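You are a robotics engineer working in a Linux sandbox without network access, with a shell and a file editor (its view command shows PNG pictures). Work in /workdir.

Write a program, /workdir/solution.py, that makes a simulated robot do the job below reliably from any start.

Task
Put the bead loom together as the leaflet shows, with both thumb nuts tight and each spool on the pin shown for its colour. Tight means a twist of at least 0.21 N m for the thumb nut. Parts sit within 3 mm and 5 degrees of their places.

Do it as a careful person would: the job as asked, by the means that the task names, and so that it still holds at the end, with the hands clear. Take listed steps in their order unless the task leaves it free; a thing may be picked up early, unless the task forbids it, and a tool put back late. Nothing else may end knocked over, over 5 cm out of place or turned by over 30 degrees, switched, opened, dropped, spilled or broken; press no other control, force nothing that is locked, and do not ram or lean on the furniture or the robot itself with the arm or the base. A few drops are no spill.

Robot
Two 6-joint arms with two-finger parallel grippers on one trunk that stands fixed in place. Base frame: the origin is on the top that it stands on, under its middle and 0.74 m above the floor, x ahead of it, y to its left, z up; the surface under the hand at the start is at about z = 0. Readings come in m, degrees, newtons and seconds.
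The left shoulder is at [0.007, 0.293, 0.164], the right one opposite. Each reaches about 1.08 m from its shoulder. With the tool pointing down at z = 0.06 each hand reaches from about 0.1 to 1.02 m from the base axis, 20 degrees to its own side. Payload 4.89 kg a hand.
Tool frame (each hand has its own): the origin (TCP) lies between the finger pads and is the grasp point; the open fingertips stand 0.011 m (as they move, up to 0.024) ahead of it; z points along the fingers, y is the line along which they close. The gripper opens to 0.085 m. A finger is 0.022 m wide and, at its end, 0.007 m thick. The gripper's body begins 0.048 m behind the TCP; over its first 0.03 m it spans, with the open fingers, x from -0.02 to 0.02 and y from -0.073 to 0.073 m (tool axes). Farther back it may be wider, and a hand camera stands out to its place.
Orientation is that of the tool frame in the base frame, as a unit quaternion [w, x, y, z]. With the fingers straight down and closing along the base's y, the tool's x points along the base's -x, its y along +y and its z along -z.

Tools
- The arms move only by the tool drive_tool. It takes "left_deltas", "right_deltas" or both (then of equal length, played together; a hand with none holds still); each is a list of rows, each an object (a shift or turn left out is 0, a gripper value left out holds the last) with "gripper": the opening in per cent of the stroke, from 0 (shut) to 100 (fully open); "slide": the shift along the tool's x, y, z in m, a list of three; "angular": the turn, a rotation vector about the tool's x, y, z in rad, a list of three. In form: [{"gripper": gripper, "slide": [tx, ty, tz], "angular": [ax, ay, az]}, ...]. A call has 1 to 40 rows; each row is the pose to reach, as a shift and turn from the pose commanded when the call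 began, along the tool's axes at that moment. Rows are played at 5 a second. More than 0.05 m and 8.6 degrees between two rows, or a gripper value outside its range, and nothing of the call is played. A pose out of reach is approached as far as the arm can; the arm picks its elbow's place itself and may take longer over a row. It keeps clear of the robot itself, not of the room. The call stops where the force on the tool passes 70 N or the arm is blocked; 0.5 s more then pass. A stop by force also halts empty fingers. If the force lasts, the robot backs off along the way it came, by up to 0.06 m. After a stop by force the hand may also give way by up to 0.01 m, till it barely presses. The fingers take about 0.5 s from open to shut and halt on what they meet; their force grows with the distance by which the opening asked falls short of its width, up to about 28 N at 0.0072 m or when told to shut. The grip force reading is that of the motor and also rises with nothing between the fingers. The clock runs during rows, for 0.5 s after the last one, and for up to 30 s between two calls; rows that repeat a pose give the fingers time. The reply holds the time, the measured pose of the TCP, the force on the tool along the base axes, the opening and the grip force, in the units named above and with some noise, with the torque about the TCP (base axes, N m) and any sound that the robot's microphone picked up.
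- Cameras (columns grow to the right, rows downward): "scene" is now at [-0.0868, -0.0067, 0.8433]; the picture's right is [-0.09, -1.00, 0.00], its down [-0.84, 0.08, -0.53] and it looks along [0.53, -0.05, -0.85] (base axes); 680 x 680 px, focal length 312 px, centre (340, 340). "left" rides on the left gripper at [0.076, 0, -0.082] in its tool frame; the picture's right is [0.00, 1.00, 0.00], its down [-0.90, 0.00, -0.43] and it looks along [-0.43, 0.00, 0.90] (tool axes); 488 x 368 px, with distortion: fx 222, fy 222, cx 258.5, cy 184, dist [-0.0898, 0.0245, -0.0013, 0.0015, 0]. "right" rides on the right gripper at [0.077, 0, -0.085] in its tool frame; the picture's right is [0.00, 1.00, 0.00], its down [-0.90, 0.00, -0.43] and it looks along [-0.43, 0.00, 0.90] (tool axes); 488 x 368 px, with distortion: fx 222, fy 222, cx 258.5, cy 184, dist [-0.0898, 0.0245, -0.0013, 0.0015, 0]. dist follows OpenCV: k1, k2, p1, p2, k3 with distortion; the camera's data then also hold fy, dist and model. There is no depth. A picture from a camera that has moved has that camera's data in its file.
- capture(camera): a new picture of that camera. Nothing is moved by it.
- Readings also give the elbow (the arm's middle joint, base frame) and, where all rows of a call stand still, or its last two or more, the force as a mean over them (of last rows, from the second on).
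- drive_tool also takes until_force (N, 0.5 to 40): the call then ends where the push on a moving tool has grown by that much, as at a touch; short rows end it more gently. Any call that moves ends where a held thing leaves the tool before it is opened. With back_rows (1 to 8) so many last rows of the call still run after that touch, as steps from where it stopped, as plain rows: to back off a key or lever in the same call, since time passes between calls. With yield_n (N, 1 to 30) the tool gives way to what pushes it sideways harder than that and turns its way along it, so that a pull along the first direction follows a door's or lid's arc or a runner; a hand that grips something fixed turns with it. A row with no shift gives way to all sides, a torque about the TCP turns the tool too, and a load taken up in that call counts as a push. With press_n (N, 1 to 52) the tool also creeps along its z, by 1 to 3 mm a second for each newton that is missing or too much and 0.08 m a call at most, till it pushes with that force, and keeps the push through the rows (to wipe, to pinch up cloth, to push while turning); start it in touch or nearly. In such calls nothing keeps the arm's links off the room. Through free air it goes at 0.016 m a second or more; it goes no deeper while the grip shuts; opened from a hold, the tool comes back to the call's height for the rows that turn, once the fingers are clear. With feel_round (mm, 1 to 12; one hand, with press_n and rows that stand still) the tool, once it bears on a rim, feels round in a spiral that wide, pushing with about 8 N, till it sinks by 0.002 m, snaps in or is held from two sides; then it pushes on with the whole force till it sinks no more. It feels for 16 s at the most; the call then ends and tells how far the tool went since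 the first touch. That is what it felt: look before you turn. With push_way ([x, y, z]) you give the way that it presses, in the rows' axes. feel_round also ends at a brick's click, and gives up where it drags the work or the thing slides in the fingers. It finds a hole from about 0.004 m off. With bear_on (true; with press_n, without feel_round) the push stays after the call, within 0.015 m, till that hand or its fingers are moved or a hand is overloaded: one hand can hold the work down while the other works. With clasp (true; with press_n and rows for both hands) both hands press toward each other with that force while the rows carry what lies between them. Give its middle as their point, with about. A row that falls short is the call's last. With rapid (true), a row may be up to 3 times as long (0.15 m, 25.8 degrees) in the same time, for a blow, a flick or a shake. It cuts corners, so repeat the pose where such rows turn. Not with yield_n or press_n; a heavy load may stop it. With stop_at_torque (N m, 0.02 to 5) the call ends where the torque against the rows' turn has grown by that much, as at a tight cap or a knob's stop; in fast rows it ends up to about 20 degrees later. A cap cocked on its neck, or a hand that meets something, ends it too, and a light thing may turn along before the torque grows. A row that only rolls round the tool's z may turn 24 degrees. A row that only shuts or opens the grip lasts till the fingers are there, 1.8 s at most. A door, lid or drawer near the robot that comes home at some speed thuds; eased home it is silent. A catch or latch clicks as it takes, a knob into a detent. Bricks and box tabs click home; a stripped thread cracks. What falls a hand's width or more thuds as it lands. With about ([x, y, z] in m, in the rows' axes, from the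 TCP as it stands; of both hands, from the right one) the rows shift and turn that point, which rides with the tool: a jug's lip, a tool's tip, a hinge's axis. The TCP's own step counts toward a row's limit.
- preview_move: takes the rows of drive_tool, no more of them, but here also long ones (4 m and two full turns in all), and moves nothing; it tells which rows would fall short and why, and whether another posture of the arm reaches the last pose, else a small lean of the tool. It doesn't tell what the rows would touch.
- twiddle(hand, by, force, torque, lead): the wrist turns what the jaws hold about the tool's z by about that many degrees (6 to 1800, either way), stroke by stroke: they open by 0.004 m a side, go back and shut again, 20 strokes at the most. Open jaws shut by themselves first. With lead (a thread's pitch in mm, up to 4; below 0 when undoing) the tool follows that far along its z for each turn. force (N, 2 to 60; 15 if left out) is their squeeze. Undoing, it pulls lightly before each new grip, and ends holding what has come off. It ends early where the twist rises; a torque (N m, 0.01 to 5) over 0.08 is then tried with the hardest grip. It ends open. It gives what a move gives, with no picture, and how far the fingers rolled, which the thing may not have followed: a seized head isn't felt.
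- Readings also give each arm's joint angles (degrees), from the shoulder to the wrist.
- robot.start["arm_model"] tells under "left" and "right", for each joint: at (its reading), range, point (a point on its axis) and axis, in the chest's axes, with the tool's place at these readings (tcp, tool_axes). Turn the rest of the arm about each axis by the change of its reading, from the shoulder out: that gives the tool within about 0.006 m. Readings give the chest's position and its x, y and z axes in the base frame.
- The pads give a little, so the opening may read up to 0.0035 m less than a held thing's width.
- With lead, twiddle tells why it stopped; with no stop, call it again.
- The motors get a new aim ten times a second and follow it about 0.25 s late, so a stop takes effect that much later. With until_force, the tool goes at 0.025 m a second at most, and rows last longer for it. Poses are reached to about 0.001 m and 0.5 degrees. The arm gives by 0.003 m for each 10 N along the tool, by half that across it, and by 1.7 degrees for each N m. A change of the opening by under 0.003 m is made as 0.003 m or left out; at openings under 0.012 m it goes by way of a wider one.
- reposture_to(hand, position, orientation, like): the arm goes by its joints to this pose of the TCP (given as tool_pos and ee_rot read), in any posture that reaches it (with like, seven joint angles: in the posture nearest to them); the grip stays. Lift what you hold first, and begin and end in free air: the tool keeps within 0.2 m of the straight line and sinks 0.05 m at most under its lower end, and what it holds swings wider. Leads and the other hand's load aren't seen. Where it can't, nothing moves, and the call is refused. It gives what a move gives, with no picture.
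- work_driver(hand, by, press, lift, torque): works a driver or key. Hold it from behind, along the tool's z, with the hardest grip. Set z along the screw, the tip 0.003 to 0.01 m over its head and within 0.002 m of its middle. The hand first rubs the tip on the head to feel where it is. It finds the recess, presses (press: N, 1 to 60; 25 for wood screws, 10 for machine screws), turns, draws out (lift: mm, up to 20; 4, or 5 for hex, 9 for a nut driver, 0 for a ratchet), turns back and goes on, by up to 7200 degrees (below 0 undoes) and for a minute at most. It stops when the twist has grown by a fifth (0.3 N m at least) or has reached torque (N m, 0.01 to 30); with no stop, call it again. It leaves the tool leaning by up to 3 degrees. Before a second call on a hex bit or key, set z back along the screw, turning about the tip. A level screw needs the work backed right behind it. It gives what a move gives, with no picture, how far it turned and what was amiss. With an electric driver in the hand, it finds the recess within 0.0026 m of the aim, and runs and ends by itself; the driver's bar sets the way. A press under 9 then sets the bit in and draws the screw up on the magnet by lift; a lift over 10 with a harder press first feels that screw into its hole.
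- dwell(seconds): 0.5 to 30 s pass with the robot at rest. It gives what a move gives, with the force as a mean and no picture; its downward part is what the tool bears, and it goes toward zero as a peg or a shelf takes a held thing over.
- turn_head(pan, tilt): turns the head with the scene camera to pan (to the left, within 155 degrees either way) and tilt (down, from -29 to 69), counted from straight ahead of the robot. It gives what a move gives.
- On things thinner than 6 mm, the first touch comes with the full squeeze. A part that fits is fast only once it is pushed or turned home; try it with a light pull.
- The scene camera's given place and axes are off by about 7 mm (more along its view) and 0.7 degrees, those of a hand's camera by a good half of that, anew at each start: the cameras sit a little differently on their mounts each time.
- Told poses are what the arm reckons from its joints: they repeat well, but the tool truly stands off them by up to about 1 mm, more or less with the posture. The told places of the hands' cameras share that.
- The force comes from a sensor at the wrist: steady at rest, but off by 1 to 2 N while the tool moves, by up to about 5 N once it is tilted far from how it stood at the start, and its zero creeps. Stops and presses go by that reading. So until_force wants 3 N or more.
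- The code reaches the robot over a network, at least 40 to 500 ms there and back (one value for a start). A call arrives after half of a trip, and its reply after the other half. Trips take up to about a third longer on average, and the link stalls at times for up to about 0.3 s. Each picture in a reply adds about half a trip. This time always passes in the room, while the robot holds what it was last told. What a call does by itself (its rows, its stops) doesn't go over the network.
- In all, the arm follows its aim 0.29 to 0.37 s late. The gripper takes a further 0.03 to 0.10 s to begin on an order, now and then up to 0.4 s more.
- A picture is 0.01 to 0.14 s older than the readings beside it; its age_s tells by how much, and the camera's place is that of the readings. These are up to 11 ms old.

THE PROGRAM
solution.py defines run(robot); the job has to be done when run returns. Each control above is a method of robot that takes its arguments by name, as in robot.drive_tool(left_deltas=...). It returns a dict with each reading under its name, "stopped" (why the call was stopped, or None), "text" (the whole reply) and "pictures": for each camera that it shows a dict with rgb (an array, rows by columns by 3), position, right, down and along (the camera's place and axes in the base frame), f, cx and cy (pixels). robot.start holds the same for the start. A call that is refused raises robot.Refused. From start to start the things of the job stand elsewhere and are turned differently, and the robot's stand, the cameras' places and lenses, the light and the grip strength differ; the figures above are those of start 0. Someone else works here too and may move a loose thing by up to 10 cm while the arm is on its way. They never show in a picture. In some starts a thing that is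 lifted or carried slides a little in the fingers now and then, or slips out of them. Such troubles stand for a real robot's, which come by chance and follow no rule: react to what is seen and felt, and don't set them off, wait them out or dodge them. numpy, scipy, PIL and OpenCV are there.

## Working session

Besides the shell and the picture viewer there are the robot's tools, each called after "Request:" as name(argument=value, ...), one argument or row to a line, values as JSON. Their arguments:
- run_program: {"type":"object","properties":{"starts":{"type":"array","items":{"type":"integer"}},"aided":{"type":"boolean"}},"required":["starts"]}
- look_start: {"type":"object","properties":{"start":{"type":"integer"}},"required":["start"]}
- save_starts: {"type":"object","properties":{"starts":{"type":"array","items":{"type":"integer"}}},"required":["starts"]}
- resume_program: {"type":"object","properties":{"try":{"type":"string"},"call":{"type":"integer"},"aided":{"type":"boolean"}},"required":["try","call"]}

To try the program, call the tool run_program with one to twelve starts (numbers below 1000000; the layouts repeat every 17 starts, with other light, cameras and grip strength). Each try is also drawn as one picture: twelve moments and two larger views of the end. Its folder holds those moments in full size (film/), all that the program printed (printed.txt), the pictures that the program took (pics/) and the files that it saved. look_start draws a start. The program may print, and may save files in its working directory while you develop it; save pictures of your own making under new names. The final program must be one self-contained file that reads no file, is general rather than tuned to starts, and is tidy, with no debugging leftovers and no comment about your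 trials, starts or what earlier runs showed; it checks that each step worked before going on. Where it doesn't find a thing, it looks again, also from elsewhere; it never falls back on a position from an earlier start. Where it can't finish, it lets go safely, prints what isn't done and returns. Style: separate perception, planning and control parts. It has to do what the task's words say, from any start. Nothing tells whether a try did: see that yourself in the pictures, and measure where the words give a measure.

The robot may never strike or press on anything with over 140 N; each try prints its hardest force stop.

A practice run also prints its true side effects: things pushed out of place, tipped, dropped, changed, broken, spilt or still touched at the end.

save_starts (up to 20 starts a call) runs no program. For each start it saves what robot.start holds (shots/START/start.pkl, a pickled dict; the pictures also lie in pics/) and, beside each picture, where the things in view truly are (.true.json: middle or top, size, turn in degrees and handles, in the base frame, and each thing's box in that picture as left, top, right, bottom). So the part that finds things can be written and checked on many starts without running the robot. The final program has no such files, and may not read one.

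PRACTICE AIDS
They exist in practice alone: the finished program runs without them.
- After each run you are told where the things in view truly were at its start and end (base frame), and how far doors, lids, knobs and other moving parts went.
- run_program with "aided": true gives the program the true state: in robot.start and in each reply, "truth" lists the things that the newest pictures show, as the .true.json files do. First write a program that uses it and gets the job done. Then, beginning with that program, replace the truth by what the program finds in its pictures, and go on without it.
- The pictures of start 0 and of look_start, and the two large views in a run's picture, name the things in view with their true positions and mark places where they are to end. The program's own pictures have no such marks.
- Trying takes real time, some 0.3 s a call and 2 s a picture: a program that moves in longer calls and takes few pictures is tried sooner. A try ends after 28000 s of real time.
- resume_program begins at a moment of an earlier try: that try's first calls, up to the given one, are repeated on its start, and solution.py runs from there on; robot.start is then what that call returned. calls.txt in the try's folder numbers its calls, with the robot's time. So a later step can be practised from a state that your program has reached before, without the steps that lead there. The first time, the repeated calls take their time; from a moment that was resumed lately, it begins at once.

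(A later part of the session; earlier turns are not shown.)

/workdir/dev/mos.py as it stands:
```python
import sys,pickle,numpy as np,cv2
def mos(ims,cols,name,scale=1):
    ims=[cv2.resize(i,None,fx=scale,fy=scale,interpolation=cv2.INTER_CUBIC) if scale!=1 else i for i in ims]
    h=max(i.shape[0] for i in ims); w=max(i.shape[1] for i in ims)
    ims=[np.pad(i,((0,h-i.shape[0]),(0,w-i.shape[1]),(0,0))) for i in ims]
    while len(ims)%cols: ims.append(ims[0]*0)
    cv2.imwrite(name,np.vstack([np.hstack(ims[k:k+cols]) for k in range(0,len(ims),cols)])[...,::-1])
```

```bash
cd /workdir; cat src/g_job.py; cat dev/trace.py; cat dev/tr.sh dev/see.py dev/looks.py dev/slides.py dev/build.sh
```

```text
# ======================================================================================================
# Control: looking, taking, setting down and screwing
# ======================================================================================================

# Where an arm looks at first: the target, counted outward on its own side, the distance and the hand's yaw.
STATIONS = (((0.28, 0.05), 0.35, 0), ((0.29, 0.33), 0.30, 75), ((0.31, 0.31), 0.26, 10), ((0.26, 0.10), 0.30, -85),
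            ((0.26, 0.31), 0.29, -145))
UNSEEN = [Body("leaflet", shift(0.36, y, 0)) for y in (-0.1, 0.1)] + [
    Body("clutter", np.eye(4), Shape(50).box((0, 600), (-600, 600), (0, 80), "table"))]
ATTEMPTS = 20
NUT_HEIGHT, NUT_WIDTH, TIGHT_TORQUE = 0.016, 0.0276, 0.33


class Worker:
    """The two arms at work in the scene, one at a time while the other is parked."""

    def __init__(self, robot):
        self.link = Link(robot)
        self.arms = [Arm(self.link, side) for side in SIDES]
        self.scene, self.shunned = None, []

    def other(self, arm):
        return self.arms[arm is self.arms[0]]

    def nearest_arms(self, place):
        return sorted(self.arms, key=lambda arm: -arm.outward * place[1])

    def space(self, arm, parked=True):
        other = self.other(arm)
        pose = other.park if parked else other.pose
        things, low, high = UNSEEN, (-0.15, -0.58, -1), (0.56, 0.58, 0.66)
        if self.scene:
            things, (left, right) = self.scene.visible + self.scene.rails, (board.pose[1, 3] for board in self.scene.boards)
            low, high = (-0.15, min(right - 0.3, -0.58), -1), (0.58, max(left + 0.28, 0.58), 0.66)
        return Space(arm.chain, things + [hand_at(pose, STROKE)], other.chain.links(pose) or [], np.array([low, high]))

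    def travel(self, arm, goal, opening=None, beyond=()):
        """Brings the hand to the goal, provided that the robot can get there and on through the poses beyond."""
        other = self.other(arm)
        if goal is not arm.park and mismatch(other.pose, other.park) > 0.01:
            self.travel(other, other.park)
        space = self.space(arm, parked=False)
        legs = space.route(arm.aim, goal, max(arm.opening, opening or 0), arm.load)
        if legs is None or not arm.reaches([*legs[0], *legs[1], *legs[2], *beyond]):
            raise Mishap(f"the {arm.side} arm finds no way")
        arm.follow(legs, opening)

    def look(self, arm):
        return arm.look([a.shoulder for a in self.arms] + [self.other(arm).hand])

    def look_from(self, arm, poses):
        views = []
        for pose in poses:
            with contextlib.suppress(Mishap):
                self.travel(arm, pose, STROKE)
                views.append(self.look(arm))
        return views

    def survey(self, sidestep=0.0):
        """Pictures of the leaflet and of the whole work area."""
        views = []
        for arm in self.arms:
            poses = [looking_at(np.array([x + sidestep / 2, (y + sidestep) * arm.outward, 0]), span, yaw * arm.outward, -8)
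                     for (x, y), span, yaw in STATIONS]
            if arm.side == "left":
                poses.insert(0, looking_at(np.array([0.5, sidestep, 0.08]), 0.33, 0, 20))
            views += self.look_from(arm, poses)
        return views

    def look_round(self, arm, place):
        """Pictures of a place from three sides."""
        target, space = np.array([place[0], place[1], 0.02]), self.space(arm)
        poses = [pose for pose in (space.viewpoint(target, 0.26, yaw) for yaw in (-110, 0, 110)) if pose is not None]
        spins_wanted = [arm.chain.posture(pose)[5] for pose in poses]
        order = np.argsort(spins_wanted)
        return self.look_from(arm, [poses[i] for i in (order if arm.chain.posture(arm.aim)[5] < 0 else order[::-1])])

    def take(self, arm, part, transfer):
        """Goes to a part, makes sure of its place, grips and lifts it."""
        grasp, hold = transfer.grasp, transfer.take
        part.pose = hold.body.pose
        self.shunned.append(hold.tool)
        self.travel(arm, withdrawn(hold.tool, STANDOFF), hold.opening, beyond=[hold.tool, raised(hold.tool, LIFT)])
        share, count = settle(part, [self.look(arm)], self.scene.visible, reaches=(10, 6, 3, 1.5))
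        if share < 0.45 or count < 30:
            part.pose = hold.body.pose
            raise Mishap(f"the {part.kind} is not where it was", part.middle)
        hold = self.space(arm).without(part).hold(part, grasp, LIFT)
        if hold is None:
            raise Mishap(f"there is no room to grip the {part.kind} that way")
        arm.slide(arm.allowing_for_sag(withdrawn(hold.tool, STANDOFF - 0.008)), hold.opening)
        if arm.feel_to(hold.tool, 5, 4 * MM) > 3 * MM:
            arm.slide(withdrawn(hold.tool, STANDOFF))
            raise Mishap(f"the fingers met something on the way to the {part.kind}", part.middle)
        arm.grip(0)
        self.scene.parts.remove(part)
        in_hand = inverse(nudged(grasp.tool, difference(hold.tool, arm.pose) * (1, 0, 1, 0, 1, 0)))
        arm.load, arm.grip_width = part.moved(in_hand), grasp.width
        if not arm.holding:
            self.let_go(arm, hold.opening)
            raise Mishap(f"the grip missed the {part.kind}", part.middle)
        arm.slide(raised(arm.aim, LIFT), step=0.01)
        self.shunned.pop()

    def let_go(self, arm, opening):
        """Opens the fingers and draws them back; the part is taken to stay where it is."""
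        part, arm.load = arm.held, None
        self.scene.parts.append(part)
        arm.grip(opening)
        arm.slide(withdrawn(arm.aim, STANDOFF), step=0.015)
        return part

    def sight(self, arm, seat):
        """Finds, in one picture, how the part lies in the fingers and where its seat is."""
        view, held = self.look(arm), arm.held
        if not arm.holding:
            raise Mishap(f"the {held.kind} slipped out", held.middle)
        if not locate_held(held, view, arm.pose, self.scene.visible):
            raise Mishap(f"the {held.kind} lies oddly in the fingers", held.middle)
        arm.load.pose = inverse(arm.pose) @ held.pose
        if seat.host and not self.scene.track([view], seat, [held]):
            raise Mishap("the bed is not where it was", self.scene.bed.middle)

    def lower(self, arm, goal, depth):
        """Comes down on a pose, feeling for the way in over the last depth. Returns whether it got there."""
        arm.slide(raised(goal, depth + 0.004), step=0.006)
        arm.feel_to(raised(goal, -0.002), 4, 1.2 * MM)
        if arm.pose[2, 3] - goal[2, 3] > 0.0012:
            arm.feel_to(raised(arm.pose, goal[2, 3] - 0.002 - arm.pose[2, 3]), 7, 1.2 * MM)
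        return arm.pose[2, 3] - goal[2, 3] < 0.0015

    def put(self, arm, hold, seat):
        """Sets the load down in its seat, turned as planned, and lets go."""
        variant = inverse(seat.pose) @ hold.body.pose

        def goal():
            return seat.pose @ variant @ inverse(arm.load.pose)

        self.travel(arm, raised(goal(), seat.depth + HOVER))
        for _ in range(3):
            self.sight(arm, seat)
            if self.space(arm).room(hand_at(goal(), arm.opening), TIGHT) <= 0:
                raise Mishap(f"the {seat.kind} has slid too far in the fingers")
            if not self.lower(arm, goal(), seat.depth) and seat.host:
                arm.feel_round()
                self.sight(arm, seat)
            if not arm.holding:
                raise Mishap(f"the {seat.kind} slipped out", arm.held.middle)
            if arm.held.pose[2, 3] - seat.pose[2, 3] < (0.002 if seat.host else 0.01):
                return self.let_go(arm, hold.opening)
            arm.slide(raised(arm.aim, goal()[2, 3] + seat.depth + HOVER - arm.pose[2, 3]), step=0.006)
        raise Mishap(f"the {seat.name} does not go in", seat.pose[:3, 3])

    def lay_aside(self, arm):
        """Sets the load down on the bare table."""
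        held, space = arm.held, self.space(arm)
        grasp = Grasp(inverse(arm.load.pose), arm.grip_width, 0)
        for seat in stopovers(held, self.scene.visible):
            hold = space.best_hold(held.moved(seat.pose), grasp, HOVER, 25)
            if hold:
                return self.put(arm, hold, seat)
        raise Mishap(f"there is no place to lay the {held.kind} down")

    def spin_down(self, arm, seated):
        """Runs a nut down towards that pose with the shut fingertips on its top, a whole turn of the wrist at a time."""
        space = self.space(arm).without(*(part for part in self.scene.parts if part.kind == "nut"))
        point = seated[:3, 3] + (NUT_HEIGHT + tip_reach(0)) * Z
        swing = arm.chain.posture(hand_pose(point))[0]
        sweep = [hand_pose(point, swing + spin) for spin in np.linspace(165, -165, 16)]
        free = [space.room(hand, TIGHT) >= TIGHT and space.elbow_room(hand.pose, [hand], SELF_GAP) >= SELF_GAP
                for hand in (hand_at(pose, 0) for pose in sweep)]
        runs = [[pose for pose, _ in run] for ok, run in itertools.groupby(zip(sweep, free), lambda entry: entry[1]) if ok]
        sweep = max(runs, key=len, default=[])
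        if len(sweep) < 4:
            return
        self.travel(arm, raised(sweep[0], 0.06), 0)
        arm.slide(raised(sweep[0], THREAD * MM + 0.004))
        heights = []
        for _ in range(150 // len(sweep)):
            arm.feel_to(raised(sweep[0], -0.002), 3, 1.0 * MM)
            level = arm.aim[2, 3] - point[2]
            arm.play([raised(pose, level) for pose in sweep[:1] + sweep], press_n=5)
            heights.append(arm.pose[2, 3] - point[2])
            arm.slide(raised(arm.aim, 0.004))
            if len(heights) > 1 and heights[-2] - heights[-1] < 0.02 * MM * len(sweep):
                break
            arm.move([raised(pose, heights[-1] + 0.003) for pose in sweep[::-1]])
        arm.slide(raised(arm.aim, 0.055))

    def tighten(self, arm, seated):
        """Turns a nut in short strokes, with the fingers in line with the bed, till it stands the torque twice running."""
        point = seated[:3, 3] + (0.006 + tip_reach(NUT_WIDTH)) * Z
        middle = min((hand_pose(point, heading(self.scene.bed.pose[:3, 1]) + half) for half in (0, 180)),
                     key=lambda pose: abs(arm.chain.posture(pose)[5]))
        self.travel(arm, withdrawn(middle, 0.06), NUT_WIDTH + 0.009)
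        arm.slide(withdrawn(middle, 0.02))
        if arm.feel_to(middle, 5, 3 * MM) > 3 * MM:
            arm.slide(withdrawn(middle, 0.06))
            raise Mishap("the fingers met something on the way to a nut", point)
        stops = 0
        for _ in range(90):
            arm.slide(middle @ turn(Z, -16))
            arm.grip(0)
            if abs(arm.opening - NUT_WIDTH) > 0.003:
                break
            stopped = arm.play([arm.aim @ turn(Z, max(angle, 0)) for angle in range(-4, 33)], press_n=12, stop_at_torque=TIGHT_TORQUE)
            arm.grip(NUT_WIDTH + 0.009)
            stops = stops + 1 if stopped and "torque" in stopped else 0
            if stops == 2:
                break
        arm.slide(middle, NUT_WIDTH + 0.009)
        arm.slide(withdrawn(middle, 0.06))
        if stops < 2:
            raise Mishap("a nut does not come tight", point)


# ======================================================================================================
# The job
# ======================================================================================================

class Job(Worker):
    """Works through the leaflet's steps, and looks afresh after whatever goes wrong."""

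    def __init__(self, robot):
        super().__init__(robot)
        self.active = self.arms[1]

    def get_bearings(self):
        for arm in self.arms:
            place = arm.aim[:3, 3]
            arm.slide(shift(*(np.clip(place, (-1, -0.45, 0.29), (0.39, 0.45, 1)) - place)) @ arm.aim, STROKE, 0.045)
        views = []
        for sidestep in (0.0, 0.04, -0.04):
            views += self.survey(sidestep)
            scene = Scene(views, [arm.mount for arm in self.arms]) if len(views) > 3 else None
            if scene and scene.sure:
                scene.search(views)
                scene.note_rails()
                self.scene = scene
                return
        raise Mishap("the bed or the leaflet cannot be made out")

    def part_for(self, seat):
        """Of two loose parts of a kind, the one on the seat's side."""
        for sidestep in (0.0, 0.05, -0.05):
            if seat.part is None and not self.scene.loose(seat.kind):
                self.scene.revise(self.survey(sidestep))
        if not self.scene.loose(seat.kind):
            raise Mishap(f"no loose part for the {seat.name} is to be seen")
        side = np.sign(seat.pose[1, 3] - self.scene.bed.pose[1, 3])
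        return max(self.scene.loose(seat.kind), key=lambda part: side * part.middle[1])

    def fetch(self, seat):
        """Brings a part into its seat; or, where no grasp suits both places, to a place from which one will."""
        part = self.part_for(seat)
        for goal, arm in itertools.product([seat] + stopovers(part, self.scene.visible), self.nearest_arms(part.middle)):
            transfer = plan_transfer(self.space(arm), part, goal.pose, goal.depth + HOVER, self.shunned)
            if transfer:
                self.active = arm
                self.take(arm, part, transfer)
                part = self.put(arm, transfer.put, goal)
                view = self.look(arm)
                share, _ = settle(part, [view], self.scene.visible, reaches=(5, 3, 2, 1.5))
                if share < 0.4 or (goal is seat and not seat.holds(part)):
                    raise Mishap(f"the {part.kind} did not stay as it was set down", part.middle)
                if goal is seat:
                    seat.part = part
                    self.scene.track([view], seat)
                return
        raise Mishap(f"the {part.kind} cannot be gripped where it lies", part.middle)

    def screw_on(self, seat):
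        arm = self.active
        settle(seat.part, [self.look(arm)], self.scene.visible, reaches=(3, 2, 1.5, 1.5))
        seated = shift(*seat.part.pose[:2, 3], seat.pose[2, 3] - seat.thread)
        self.spin_down(arm, seated)
        self.tighten(arm, seated)

    def fill(self, seat):
        if seat.part is None:
            self.fetch(seat)
        if seat.part and seat.thread:
            self.screw_on(seat)
        seat.done = seat.part is not None
        self.scene.reseat()

    def empty_hand(self, arm):
        """Gets rid of the load after a mishap: on the table if it is still held."""
        for _ in range(2):
            if arm.holding:
                with contextlib.suppress(Mishap):
                    self.lay_aside(arm)
        if arm.holding:
            arm.feel_to(raised(arm.pose, -arm.held.bottom - 0.005), 4, 3 * MM)
            self.let_go(arm, arm.opening + 0.01)
        arm.load = None

    def recover(self, mishap):
        with contextlib.suppress(Mishap):
            self.empty_hand(self.active)
        if mishap.place is not None:
            self.scene.revise(self.look_round(self.active, mishap.place))

    def inspect(self):
        self.scene.revise(self.look_round(self.active, self.scene.bed.middle))

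    def assemble(self):
        inspected = False
        for _ in range(ATTEMPTS):
            open_seats = next(filter(None, ([seat for seat in step if not seat.done] for step in self.scene.steps)), None)
            try:
                if open_seats:
                    inspected = False
                    self.fill(max(open_seats, key=lambda seat: self.active.outward * self.first_place(seat)[1]))
                elif inspected:
                    return
                else:
                    self.inspect()
                    inspected = True
            except Mishap as mishap:
                self.recover(mishap)

    def first_place(self, seat):
        """Where the work on a seat begins."""
        parts = self.scene.loose(seat.kind)
        return parts[0].middle if len(parts) == 1 and seat.kind in ("red", "blue") else seat.pose[:3, 3]

    def stand_clear(self):
        for arm in self.arms:
            with contextlib.suppress(Mishap):
                self.empty_hand(arm)
                if mismatch(arm.pose, arm.park) > 0.01:
                    self.travel(arm, arm.park, STROKE)


def run(robot):
    job = Job(robot)
    try:
        job.get_bearings()
        job.assemble()
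    except Mishap as mishap:
        print(f"Giving up: {mishap}")
    job.stand_clear()
    undone = [seat.name for seat in job.scene.seats if not seat.done] if job.scene else ["the whole loom"]
    print("Not done: " + ", ".join(undone) if undone else "The loom is put together.")


# ---------------------------------------------------------------- dev trace (never in the final file)
import pickle, time, traceback
np.set_printoptions(precision=2, suppress=True, linewidth=250)
_LOG = open('trace.txt', 'w'); _S = dict(job=None, n=0, looks=[], truth=None, depth=0)
def _p(*a):
    j = _S['job']
    print('%3d %5.0f' % (_S['n'], j.link.readings['clock'] if j else 0), *a, file=_LOG, flush=True)
def _show(T): return "(%.1f,%.1f,%.1f y%.1f t%.1f)" % (*(T[:3, 3] * 1000), heading(T[:3, 0]), min(angle_between(T[:3, 2], Z), angle_between(T[:3, 2], -Z)))
def _d(a, b):
    d = difference(a, b); return '[%.2f %.2f %.2f|%.1f %.1f %.1f]' % (*(d[:3] * 1000), *np.degrees(d[3:]))
_call = Link.call
def _c(self, name, **k):
    _S['n'] += 1
    r = _call(self, name, **k)
    if name == 'capture': _S['truth'] = r.get('truth'); _S['pic'] = r['pictures'][k['camera']]
    if name == 'preview_move' and any('fall short' in x for x in r): _p('   PREVIEW', r['text'][:300].replace('\n', ' '))
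    if 'feel_round' in k: _p('      FEEL', (r['stopped'] or '')[30:90], [l for l in r['text'].split('\n') if 'first touch' in l])
    if name == 'drive_tool':
        snd = [l for l in r['text'].split('\n') if 'sound' in l or 'heard' in l]
        if snd: _p('   SOUND', snd)
    return r
Link.call = _c
_play = Arm.play
def _pl(self, poses, opening=None, **o):
    r = _play(self, poses, opening, **o); e = (self.pose[:3, 3] - self.aim[:3, 3]) * 1000
    _p('      play', self.side[0], len(poses), {k: v for k, v in o.items() if v}, _show(self.pose), 'e', e, 'F', np.array(self.reading('contact_force')), 'Tz %.2f' % self.reading('torque')[2], 'op %.1f' % (self.opening * 1000), (r[:14]+'..'+r[-60:]) if r else '')
    return r
Arm.play = _pl
_grip = Arm.grip
def _g(self, op):
    _grip(self, op); _p('      grip %.0f -> %.1f' % (op * 1000, self.opening * 1000), 'F', np.array(self.reading('contact_force')), self.reading('grasp_force'))
Arm.grip = _g
_look = Worker.look
def _l(self, arm):
    v = _look(self, arm); v.n = _S['n']
    _S['looks'].append(dict(n=v.n, side=arm.side, pic={k: x for k, x in _S['pic'].items() if k != 'rgb'}, tool=arm.pose, opening=arm.opening, mount=arm.mount.correction.copy(),
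        blockers=[(b.kind, b.pose.copy()) for b in v.blockers[1:]], scene=[(b.kind, b.pose.copy()) for b in self.scene.visible] if self.scene else None,
        load=arm.load and (arm.load.kind, arm.load.pose.copy()), truth=_S['truth'], caller=traceback.extract_stack()[-2].name))
    pickle.dump(_S['looks'], open('looks.pkl', 'wb'))
    return v
Worker.look = _l
_NAMES = dict(frame='end frame', nut='thumb nut', roller='warp roller', comb='spring comb', red='thread spool', blue='thread spool', dish='bead dish', bed='loom bed')
def _tr(b):
    ts = [t for t in _S['truth'] or [] if t['name'] == _NAMES.get(b.kind)]
    if not ts: return ''
    t = min(ts, key=lambda t: np.linalg.norm(t['centre'] - b.middle)); return 'TRUE-est %s yaw %s tilt %s' % (np.round((t['centre'] - b.middle) * 1000, 1), t['yaw'], t['tilt'])
_settle = settle
def settle(body, views, known, **k):
    b = body.pose.copy(); r = _settle(body, views, known, **k)
    if len(views) == 1: _p('   settle', body.kind, '%.2f %d' % r, _d(b, body.pose), _show(body.pose), _tr(body))
    return r
_glance = glance
def glance(body, views, known, **k):
    r = _glance(body, views, known, **k)
    if r[0] < .6 and r[1] > 30: _p('   glance', body.kind, '%.2f %d' % r, _show(body.pose))
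    return r
_find = find_part
def find_part(kind, surveys, known):
    b = _find(kind, surveys, known); _p('   find', kind, b and _show(b.pose), b and support([(o.search(2), o)[1] for o in (Outline(s.view, b, known) for s in surveys)])); return b
_sight = Worker.sight
def _s(self, arm, seat):
    l = arm.load.pose.copy()
    try: _sight(self, arm, seat)
    finally:
        v = View(_S['pic'], arm.mount, [arm.hand]); held = arm.held; o = Outline(v, held, self.scene.visible + [held]); o.search(1.5)
        _p('   sight', held.kind, '%.2f/%d' % support([o]), 'load', _d(l, arm.load.pose), _tr(held))
_track = Scene.track
def _t(self, views, seat, others=()):
    b, h = self.bed.pose.copy(), seat.pose.copy(); r = _track(self, views, seat, others); K = self.visible + list(others)
    out = [(o.search(1.5), '%.2f/%d' % support([o]))[1] for o in (Outline(views[0], x, K) for x in [self.bed] + [f.part for f in self.steps[0] if f.part])]
    _p('   track', r, out, 'bed', _d(b, self.bed.pose), 'seat', _d(h, seat.pose), _tr(self.bed)); return r
Scene.track = _t
Worker.sight = _s
_plan = plan_transfer
def plan_transfer(space, part, pose, rise, shunned):
    t = time.time(); r = _plan(space, part, pose, rise, shunned)
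    _p('  plan', part.kind, _show(part.pose), '->', _show(pose), r and 'cost %.1f g%.1f take %s put %s op %.0f/%.0f' % (r.cost, r.grasp.cost, _show(r.take.tool), _show(r.put.tool), r.take.opening * 1000, r.put.opening * 1000), '%.1fs' % (time.time() - t)); return r
_OFF = 2.0
_lower = Worker.lower
def _lo(self, arm, goal, depth):
    a = np.random.default_rng(_S['n']).uniform(0, 6.28); off = _OFF * MM * np.array([np.cos(a), np.sin(a), 0]) * (_S.get('lo') is not arm.load); _S['lo'] = arm.load
    r = _lower(self, arm, shift(*off) @ goal, depth); _S['goal'] = goal
    _p('   lower', arm.load.kind, r, 'off', off[:2] * 1000, 'at', (arm.pose[:3, 3] - goal[:3, 3]) * 1000); return r
Worker.lower = _lo
_fr = Arm.feel_round
def _f(self):
    _fr(self); _p('   felt at', (self.pose[:3, 3] - _S['goal'][:3, 3]) * 1000, 'F', np.array(self.reading('contact_force')), 'op %.1f' % (self.opening * 1000))
Arm.feel_round = _f
_mi = Mishap.__init__
def _m(self, what, place=None): _mi(self, what, place); _p('MISHAP', what[:200])
Mishap.__init__ = _m
def _wrap(cls, name):
    f = getattr(cls, name)
    def g(self, *a, **k):
        _p('##', name, *[x.name for x in a if isinstance(x, Seat)]); return f(self, *a, **k)
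    setattr(cls, name, g)
for _n in ('fill', 'recover', 'inspect', 'spin_down', 'tighten', 'lay_aside', 'survey', 'stand_clear'): _wrap(Job, _n)
_ji = Job.__init__
def _j(self, robot): _ji(self, robot); _S['job'] = self
Job.__init__ = _j
_run = run
def run(robot):
    try: _run(robot)
    except Exception as e: _p('CRASH', traceback.format_exc()); print('CRASH', repr(e)[:100])
    finally: _p('END')
#!/bin/bash
# tr.sh run_start [from call] [to call] : condensed trace
awk -v a=${2:-0} -v b=${3:-99999} '($1+0>=a && $1+0<=b) || $1 !~ /^[0-9]+$/' /workdir/runs/$1/trace.txt | grep -v -e "  play " -e " find " -e "  grip " | sed -e 's/TRUE-est/T/; s/  */ /g' | cut -c1-${W:-190}
exec(open('/workdir/dev/looks.py').read())
# see.py run:n ...   believed scene before the fit; env S scale, C columns, B box "x0,y0,x1,y1" in flipped px, K kinds
ims=[]; S=float(os.environ.get('S',1.5)); box=os.environ.get('B'); kinds=os.environ.get('K')
for a in sys.argv[1:]:
    run,n=a.split(':'); L=load_looks(run); v,K,held=look_scene(L,int(n)); K+= [held] if held else []
    im=draw(v,[b for b in K if b.kind!='leaflet' and (not kinds or b.kind in kinds.split(','))],K,S=S,gain=float(os.environ.get('G',1)))
    if box: x0,y0,x1,y1=(int(int(t)*S) for t in box.split(',')); im=im[y0:y1,x0:x1].copy()
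    cv2.putText(im,a,(5,15),0,.5,(255,255,0)); ims.append(im)
save(ims,int(os.environ.get('C',2)))
# usage: exec; L=load_looks(run); v,K,held=look_scene(L,n)
exec(open('/workdir/dev/lib.py').read())
def load_looks(run):
    d=glob.glob(f'/workdir/runs/{run}*')[0] if '_' in run else None
    L={l['n']:l for l in pickle.load(open(d+'/looks.pkl','rb'))}
    fs=sorted(f for f in glob.glob(d+'/pics/*.png') if not os.path.basename(f).startswith('000_'))
    fs=sorted(fs,key=lambda f:int(os.path.basename(f).split('_')[0]))
    for l,f in zip(L.values(),fs): l['file']=f
    return L
def look_scene(L,n):
    l=L[n]; m=Mount(); m.correction=l['mount']; pic=dict(l['pic'],rgb=cv2.imread(l['file'])[...,::-1])
    v=View(pic,m,[hand_at(l['tool'],l['opening'])]+[hand_at(T,.085) if k=='hand' else Body(k,T) for k,T in l['blockers']])
    K=[Body(k,T.copy()) for k,T in l['scene'] or []]
    held=l['load'] and Body(l['load'][0],l['tool']@l['load'][1])
    return v,K,held
def draw(v,bodies,K,S=2,crop=None,gain=1.0):
    os_=[Outline(v,b,K) for b in bodies]
    for o in os_: o.search(1.5)
    return overlay(v,os_,S=S,crop=crop,gain=gain)
def save(ims,cols=2,name='/tmp/a.png'):
    while len(ims)%cols: ims.append(0*ims[0])
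    cv2.imwrite(name,np.vstack([np.hstack(ims[i:i+cols]) for i in range(0,len(ims),cols)])[...,::-1])
exec(open('/workdir/dev/looks.py').read())
NAMES=dict(frame='end frame', nut='thumb nut', roller='warp roller', comb='spring comb', red='thread spool', blue='thread spool', dish='bead dish')
for run in sys.argv[1:]:
    L=load_looks(run); prev=None; out=[]
    for n,l in L.items():
        if l['load'] and l['truth']:
            b=Body(l['load'][0],l['tool']@l['load'][1]); ts=[t for t in l['truth'] if t['name']==NAMES[b.kind]]
            if ts and not(prev and prev['load']):
                t=min(ts,key=lambda t:np.linalg.norm(t['centre']-b.middle)); d=(t['centre']-b.middle)@l['tool'][:3,:3]*1000
                out.append('%d %s[%.1f %.1f %.1f]t%d'%(n,b.kind,*d,t['tilt']))
        prev=l
    print(run,'; '.join(out))
#!/bin/bash
# build.sh [extra file appended]
cd /workdir; cat src/*.py $@ > solution.py; python3 -c "import ast;ast.parse(open('/workdir/solution.py').read())" && wc -l solution.py
```

```bash
cd /workdir; W=260 dev/tr.sh 012_start0 205 330; echo; grep -n -B3 -A2 "fell short" runs/012_start*/trace.txt | cut -c1-260 | head -90
```

```text
214 464 ## fill right roller
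214 464 plan roller (335.9,-384.9,20.4 y90.2 t0.0) -> (273.6,-185.8,68.2 y-96.2 t0.0) cost 0.0 g0.0 take (335.9,-384.9,38.7 y-179.8 t0.0) put (273.6,-185.8,86.5 y173.8 t0.0) op 38/38 0.0s
216 468 MISHAP the right arm was stopped: fell short
216 468 ## recover
225 479 glance nut 0.36 41 (279.6,-121.9,28.2 y-96.1 t0.0)
225 479 ## fill right roller
225 479 plan roller (335.5,-384.2,20.4 y90.0 t0.0) -> (273.8,-184.6,68.2 y-96.5 t0.0) cost 0.4 g0.0 take (335.5,-384.2,38.7 y0.0 t0.0) put (273.8,-184.6,86.4 y173.5 t0.0) op 38/38 0.1s
228 484 settle roller 0.51 127 [-0.14 0.60 0.01|0.0 -0.0 0.2] (334.9,-384.0,20.4 y-90.1 t0.0) T [0.1 0. 0.6] yaw -90.0 tilt 5
235 499 track True ['0.82/126', '1.00/40', '0.88/122'] bed [1.10 1.38 -0.01|-0.0 -0.0 0.0] seat [0.24 0.53 0.18|-0.1 0.1 0.1] T [-1. -0.4 0. ] yaw -96.0 tilt 0
235 499 sight roller 0.84/158 load [-0.13 0.41 -0.84|0.5 -0.0 0.2] T [-0.9 -0.1 -0. ] yaw 83.0 tilt 6
238 508 lower roller True off [-2. 0.02] at [-2.17 -0.11 -0.12]
241 512 settle roller 0.90 145 [-0.24 -0.27 0.03|0.0 -0.0 -0.1] (271.7,-185.1,68.2 y83.8 t0.6) T [-0.7 0.1 -0.2] yaw 84.0 tilt 8
241 512 track True ['0.78/130', '1.00/42', '0.90/217'] bed [0.41 -1.01 0.06|-0.0 -0.0 -0.4] seat [0.31 -2.15 0.04|0.0 -0.0 -0.5] T [ 0. -0. -0.] yaw -97.0 tilt 0
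241 512 ## fill left roller
241 512 plan roller (214.1,333.4,20.3 y-87.4 t0.0) -> (305.8,107.1,68.1 y83.4 t0.0) cost 6.2 g3.4 take (271.3,330.5,40.8 y-177.4 t15.0) put (362.5,100.6,89.3 y173.4 t0.0) op 33/39 6.1s
246 524 settle roller 0.67 144 [-1.71 -0.30 -0.48|-0.0 0.0 0.2] (213.7,335.2,20.3 y-87.2 t15.0) T [ 0.3 -0.2 -0.3] yaw 92.0 tilt 9
253 536 track True ['0.97/133', '0.74/159', '0.93/60'] bed [1.04 -0.36 -0.20|0.0 0.0 -0.1] seat [-1.23 0.34 0.05|-0.0 -0.0 -0.1] T [0.5 1. 0.2] yaw -97.0 tilt 0
253 536 sight roller 0.65/146 load [0.22 -0.67 0.67|-0.1 -0.0 0.1] T [ 0.1 -0.2 -0.5] yaw 84.0 tilt 24
256 546 lower roller True off [-0.06 2. ] at [ 1.81 2.09 -1.44]
259 548 settle roller 0.71 146 [-0.23 -0.10 0.01|0.0 0.0 -0.2] (307.0,108.2,66.8 y-96.8 t0.1) T [-0. -0.2 1.2] yaw 83.0 tilt 25
259 548 track True ['0.99/134', '0.82/208', '0.91/65'] bed [-1.94 0.86 -0.15|-0.0 0.0 -0.3] seat [1.95 -1.64 -0.06|0.1 0.0 -0.2] T [0.4 0.1 0.3] yaw -97.0 tilt 0
259 548 ## fill left comb
259 548 plan comb (335.3,380.2,8.8 y90.0 t0.0) -> (304.3,83.0,71.9 y83.0 t0.0) cost 0.0 g0.0 take (335.3,380.2,46.2 y-180.0 t0.0) put (304.4,83.0,109.3 y173.0 t0.0) op 22/22 0.0s
262 553 settle comb 0.57 113 [-0.83 0.28 -0.26|2.5 1.6 -0.2] (335.1,379.4,8.5 y89.8 t3.0) T [-0.8 0.2 0.8] yaw -90.0 tilt 0
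269 565 track True ['0.89/161', '0.84/173', '0.93/121'] bed [0.20 0.41 -0.06|-0.0 0.0 0.2] seat [-0.26 0.06 0.09|-0.0 0.0 0.2] T [0.1 0.4 0.4] yaw -97.0 tilt 0
269 565 sight comb 0.69/53 load [-0.72 -13.17 -10.44|-13.6 0.2 -0.3] T [-9.8 2.2 11.7] yaw -96.0 tilt 2
271 572 lower comb True off [-0.74 1.86] at [-0.58 1.42 -2.56]
274 575 settle comb 0.56 99 [-1.47 5.37 -0.01|0.0 -0.0 -2.7] (298.2,83.3,69.4 y80.5 t0.1) T [ -3.2 -0.3 -15.1] yaw -99.0 tilt 54
274 575 MISHAP the comb did not stay as it was set down
274 575 ## recover
283 587 glance comb 0.29 412 (298.2,83.3,69.4 y80.5 t0.1)
283 587 ## fill left comb
283 587 plan comb (335.7,-450.4,8.8 y90.3 t0.0) -> (304.7,82.3,71.8 y83.0 t0.1) cost 0.1 g0.0 take (335.7,-450.4,46.3 y-179.7 t0.0) put (304.7,82.2,109.2 y173.0 t0.1) op 22/22 0.0s
288 598 settle comb 0.39 92 [0.12 -1.90 -0.00|0.0 -0.0 -0.1] (337.6,-450.3,8.8 y90.2 t0.0) T [-2.6 0.3 0.5] yaw -90.0 tilt 0
288 598 MISHAP the comb is not where it was
288 598 ## recover
297 610 ## fill right comb
297 610 plan comb (335.8,-449.8,8.8 y89.7 t0.0) -> (276.1,-157.3,71.7 y-97.2 t0.0) cost 0.3 g0.0 take (335.8,-449.8,46.2 y-0.3 t0.0) put (276.1,-157.3,109.1 y172.8 t0.0) op 22/22 0.0s
300 616 settle comb 0.44 100 [0.66 -3.94 -0.00|0.0 -0.0 -0.8] (331.9,-450.5,8.8 y-91.1 t0.0) T [3.1 0.5 0.5] yaw -90.0 tilt 0
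300 616 MISHAP the comb is not where it was
300 616 ## recover
309 627 ## fill right comb
309 627 plan comb (335.6,-450.1,8.8 y-90.2 t0.0) -> (275.9,-157.8,71.7 y-96.8 t0.0) cost 0.6 g0.6 take (323.6,-450.0,46.2 y179.8 t0.0) put (264.0,-156.4,109.1 y173.2 t0.0) op 22/22 0.1s
312 634 settle comb 0.53 112 [-0.06 -0.97 0.00|-0.0 -0.0 0.0] (336.5,-450.2,8.8 y89.8 t0.0) T [-1.5 0.2 0.5] yaw -90.0 tilt 0
319 647 track True ['0.89/138', '0.90/82', '0.75/189'] bed [3.53 1.28 0.15|-0.0 0.0 -0.1] seat [0.81 0.23 0.30|-0.0 0.1 -0.3] T [-0.4 -0.7 0.3] yaw -97.0 tilt 0
319 647 sight comb 0.42/68 load [-0.89 5.73 3.46|-1.5 -0.2 -0.5] T [ 5.1 0. -3.6] yaw -97.0 tilt 0
322 653 lower comb False off [0.48 1.94] at [-0.45 1.42 18.23]
323 663 FEEL it sank and bears again, or is held from two sides; the com ['the right tool went since the first touch: [-0.0022, 0.001, -0.0151]']
323 663 felt at [-2.35 2.82 2.63] F [-0.3 -0.7 0.3] op 6.0
324 663 track True ['0.79/109', '0.98/51', '0.77/165'] bed [-2.90 1.58 0.18|-0.0 0.0 0.3] seat [-2.82 2.25 0.19|-0.0 0.0 0.4] T [-0.4 -0.3 0.1] yaw -97.0 tilt 0
324 663 sight comb 0.67/42 load [0.44 -2.86 -0.95|-4.4 0.0 0.2] T [ 2.9 -0.2 -1.2] yaw -97.0 tilt 1
327 667 settle comb 0.90 86 [-0.20 0.52 0.03|-0.0 -0.0 0.3] (275.5,-156.1,73.5 y83.3 t3.4) T [ 4.4 -0.1 -1.2] yaw -97.0 tilt 0
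327 667 track True ['0.75/148', '0.91/88', '0.86/201'] bed [0.13 -0.07 0.02|-0.0 -0.0 0.0] seat [-0.02 -0.09 -0.06|0.0 -0.0 -0.1] T [-0.3 -0.2 0.1] yaw -97.0 tilt 0
327 667 ## fill left comb
327 667 ## survey

runs/012_start0/trace.txt-216-214   464       play r 3 {} (280.9,-123.1,117.8 y174.4 t0.5) e [ 1.25  1.39 -0.43] F [-0.3 -0.3 -1. ] Tz 0.00 op 36.4 
runs/012_start0/trace.txt-217-214   464 ## fill right roller
runs/012_start0/trace.txt-218-214   464   plan roller (335.9,-384.9,20.4 y90.2 t0.0) -> (273.6,-185.8,68.2 y-96.2 t0.0) cost 0.0 g0.0 take (335.9,-384.9,38.7 y-179.8 t0.0) put (273.6,-185.8,86.5 y173.8 t0.0) op 38/38 0.0s
runs/012_start0/trace.txt:219:216   468       play r 13 {'rapid': True} (339.9,-382.6,85.5 y-179.4 t0.7) e [0. 0. 0.] F [-0.3  0.   0. ] Tz 0.03 op 39.3 fell short..fell short
runs/012_start0/trace.txt:220:216   468 MISHAP the right arm was stopped: fell short
runs/012_start0/trace.txt-221-216   468 ## recover
runs/012_start0/trace.txt-222-218   472       play r 13 {'rapid': True} (344.5,-396.2,173.5 y-69.9 t7.6) e [-0.24 -0.3   0.37] F [-0.1 -0.5 -1.3] Tz 0.00 op 85.3 
--
runs/012_start1/trace.txt-366-338   712       play r 3 {} (349.4,-456.4,83.0 y-177.8 t13.3) e [3.91 2.   1.26] F [0.2 0.8 1.3] Tz 0.05 op 21.8 
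runs/012_start1/trace.txt-367-339   714       play r 10 {'until_force': 5} (341.3,-453.3,47.6 y-177.9 t13.3) e [4.01 1.83 1.33] F [0.  0.3 1. ] Tz 0.03 op 21.8 
runs/012_start1/trace.txt-368-340   715       grip 0 -> 6.1 F [-0.2  0.3  1. ] 32.2
runs/012_start1/trace.txt:369:341   717       play r 4 {} (341.2,-452.7,72.7 y-177.8 t13.6) e [0. 0. 0.] F [ 1.   0.  -0.3] Tz 0.03 op 6.1 fell short..fell short
runs/012_start1/trace.txt:370:341   717 MISHAP the right arm was stopped: fell short
runs/012_start1/trace.txt-371-341   717 ## recover
runs/012_start1/trace.txt-372-341   717 ## lay_aside
--
runs/012_start1/trace.txt-528-483  1022    track True ['0.95/122', '0.59/146', '0.68/54'] bed [0.65 0.28 -0.02|0.0 0.0 -0.1] seat [0.74 0.37 -0.01|0.0 0.0 -0.1] TRUE-est [-0.8  1.3  0.3] yaw -82.0 tilt 0
runs/012_start1/trace.txt-529-483  1022 ## fill bead dish
runs/012_start1/trace.txt-530-483  1022   plan dish (228.8,-422.1,9.3 y-0.1 t0.0) -> (204.5,-29.8,17.9 y-81.7 t0.1) cost 3.1 g0.3 take (234.9,-420.5,43.0 y14.9 t15.0) put (205.5,-36.1,51.6 y-81.7 t15.0) op 64/64 1.5s
runs/012_start1/trace.txt:531:485  1028       play l 13 {'rapid': True} (353.7,381.9,280.2 y-179.2 t0.4) e [0. 0. 0.] F [-0.2 -1.4  0.3] Tz -0.03 op 42.8 fell short..fell short
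runs/012_start1/trace.txt:532:485  1028 MISHAP the left arm was stopped: fell short
runs/012_start1/trace.txt-533-485  1028 ## recover
runs/012_start1/trace.txt-534-485  1028 ## fill bead dish
--
runs/012_start5/trace.txt-198-200   559       play l 4 {} (323.0,39.5,118.6 y-175.1 t0.7) e [ 0.07 -0.56  0.74] F [ 0.   0.1 -0.1] Tz 0.00 op 37.2 
runs/012_start5/trace.txt-199-200   559 ## fill right thumb nut
runs/012_start5/trace.txt-200-200   559   plan nut (305.8,-279.1,9.1 y-0.1 t0.0) -> (336.2,-129.6,33.8 y-85.7 t0.1) cost 0.2 g0.0 take (305.8,-279.1,39.0 y179.9 t0.0) put (336.2,-129.6,63.7 y94.3 t0.1) op 44/44 0.0s
runs/012_start5/trace.txt:201:202   563       play l 12 {'rapid': True} (354.9,379.6,281.0 y-179.5 t0.6) e [0. 0. 0.] F [ 0.  -0.1 -0.6] Tz 0.02 op 37.2 fell short..fell short
runs/012_start5/trace.txt:202:202   563 MISHAP the left arm was stopped: fell short
runs/012_start5/trace.txt-203-202   563 ## recover
runs/012_start5/trace.txt-204-202   563 ## fill right thumb nut
```

```bash
cd /workdir; cat dev/lib.py; S=2.5 C=3 B=150,60,330,368 K=comb python3 dev/see.py 012_start0:262 012_start0:288 012_start0:300 012_start0:269 012_start0:319 012_start0:327
```

```text
import sys,glob,pickle,json,time,os
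sys.path.insert(0,'/workdir/dev')
from mos import mos
for f in sorted(glob.glob('/workdir/src/*.py')): exec(compile(open(f).read(),f,'exec'))
np.set_printoptions(precision=4,suppress=True,linewidth=200)
def qpose(p,q):
    T=shift(*p); T[:3,:3]=Rotation.from_quat([q[1],q[2],q[3],q[0]]).as_matrix(); return T
def overlay(view,outlines,S=3,crop=None,flip=True,gain=1.0):
    im=cv2.resize(np.clip(view.image*gain,0,255).astype(np.uint8),None,fx=S,fy=S,interpolation=cv2.INTER_CUBIC)
    allp=[]
    for o in outlines:
        if o.view is not view or not len(o.points): continue
        px=view.project(carry(o.body.pose,o.points)); allp.append(px); m=o.misses()
        for p,q,e in zip(px,o.quality,m):
            cv2.circle(im,tuple(np.round(((p+.5)*S-.5)*8).astype(int)),8,(0,255,0) if q>.4 and abs(e)<1.3 else (255,0,255),-1,cv2.LINE_AA,3)
    if crop and allp:
        a=np.concatenate(allp); c=(a.max(0)+a.min(0))/2*S
        x0=int(np.clip(c[0]-crop[0]/2,0,im.shape[1]-crop[0])); y0=int(np.clip(c[1]-crop[1]/2,0,im.shape[0]-crop[1]))
        im=im[y0:y0+crop[1],x0:x0+crop[0]]
    elif crop: im=im[:crop[1],:crop[0]]
    return np.ascontiguousarray(im[::-1,::-1]) if flip else im
def ortho(view,T,us,vs,S=8,gain=1.3,grid=10):
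    """image of plane z=0 of T; us, vs ranges in mm"""
    u=np.arange(us[0],us[1],1/S); v=np.arange(vs[1],vs[0],-1/S)
    U,V=np.meshgrid(u,v); P=carry(T,np.stack([U,V,0*U],-1)*MM)
    px=view.project(P).astype(np.float32)
    im=np.clip(255*(np.clip(cv2.remap(view.image,px[...,0],px[...,1],cv2.INTER_CUBIC),0,255)/255)**(1/gain),0,255).astype(np.uint8)
    ov=im.copy()
    for a in range(int(np.ceil(us[0]/grid))*grid,int(us[1])+1,grid):
        x=int(round((a-us[0])*S)); cv2.line(ov,(x,0),(x,im.shape[0]),(0,255,255),1); cv2.putText(im,str(a),(x+2,12),0,.42,(0,0,255),1);cv2.putText(ov,str(a),(x+2,12),0,.42,(0,0,255),1)
    for a in range(int(np.ceil(vs[0]/grid))*grid,int(vs[1])+1,grid):
        y=int(round((vs[1]-a)*S)); cv2.line(ov,(0,y),(im.shape[1],y),(0,255,255),1); cv2.putText(im,str(a),(2,y-2),0,.42,(0,0,255),1);cv2.putText(ov,str(a),(2,y-2),0,.42,(0,0,255),1)
    return cv2.addWeighted(im,.6,ov,.4,0)
def show(T): return f"({T[0,3]*1000:.2f},{T[1,3]*1000:.2f},{T[2,3]*1000:.2f}) yaw {heading(T[:3,0]):.2f} tilt {angle_between(T[:3,2],Z):.2f}"
def showm(m):
    d=difference(np.eye(4),m.correction); return f"{d[:3]*1000} mm {np.degrees(d[3:])} deg"
```

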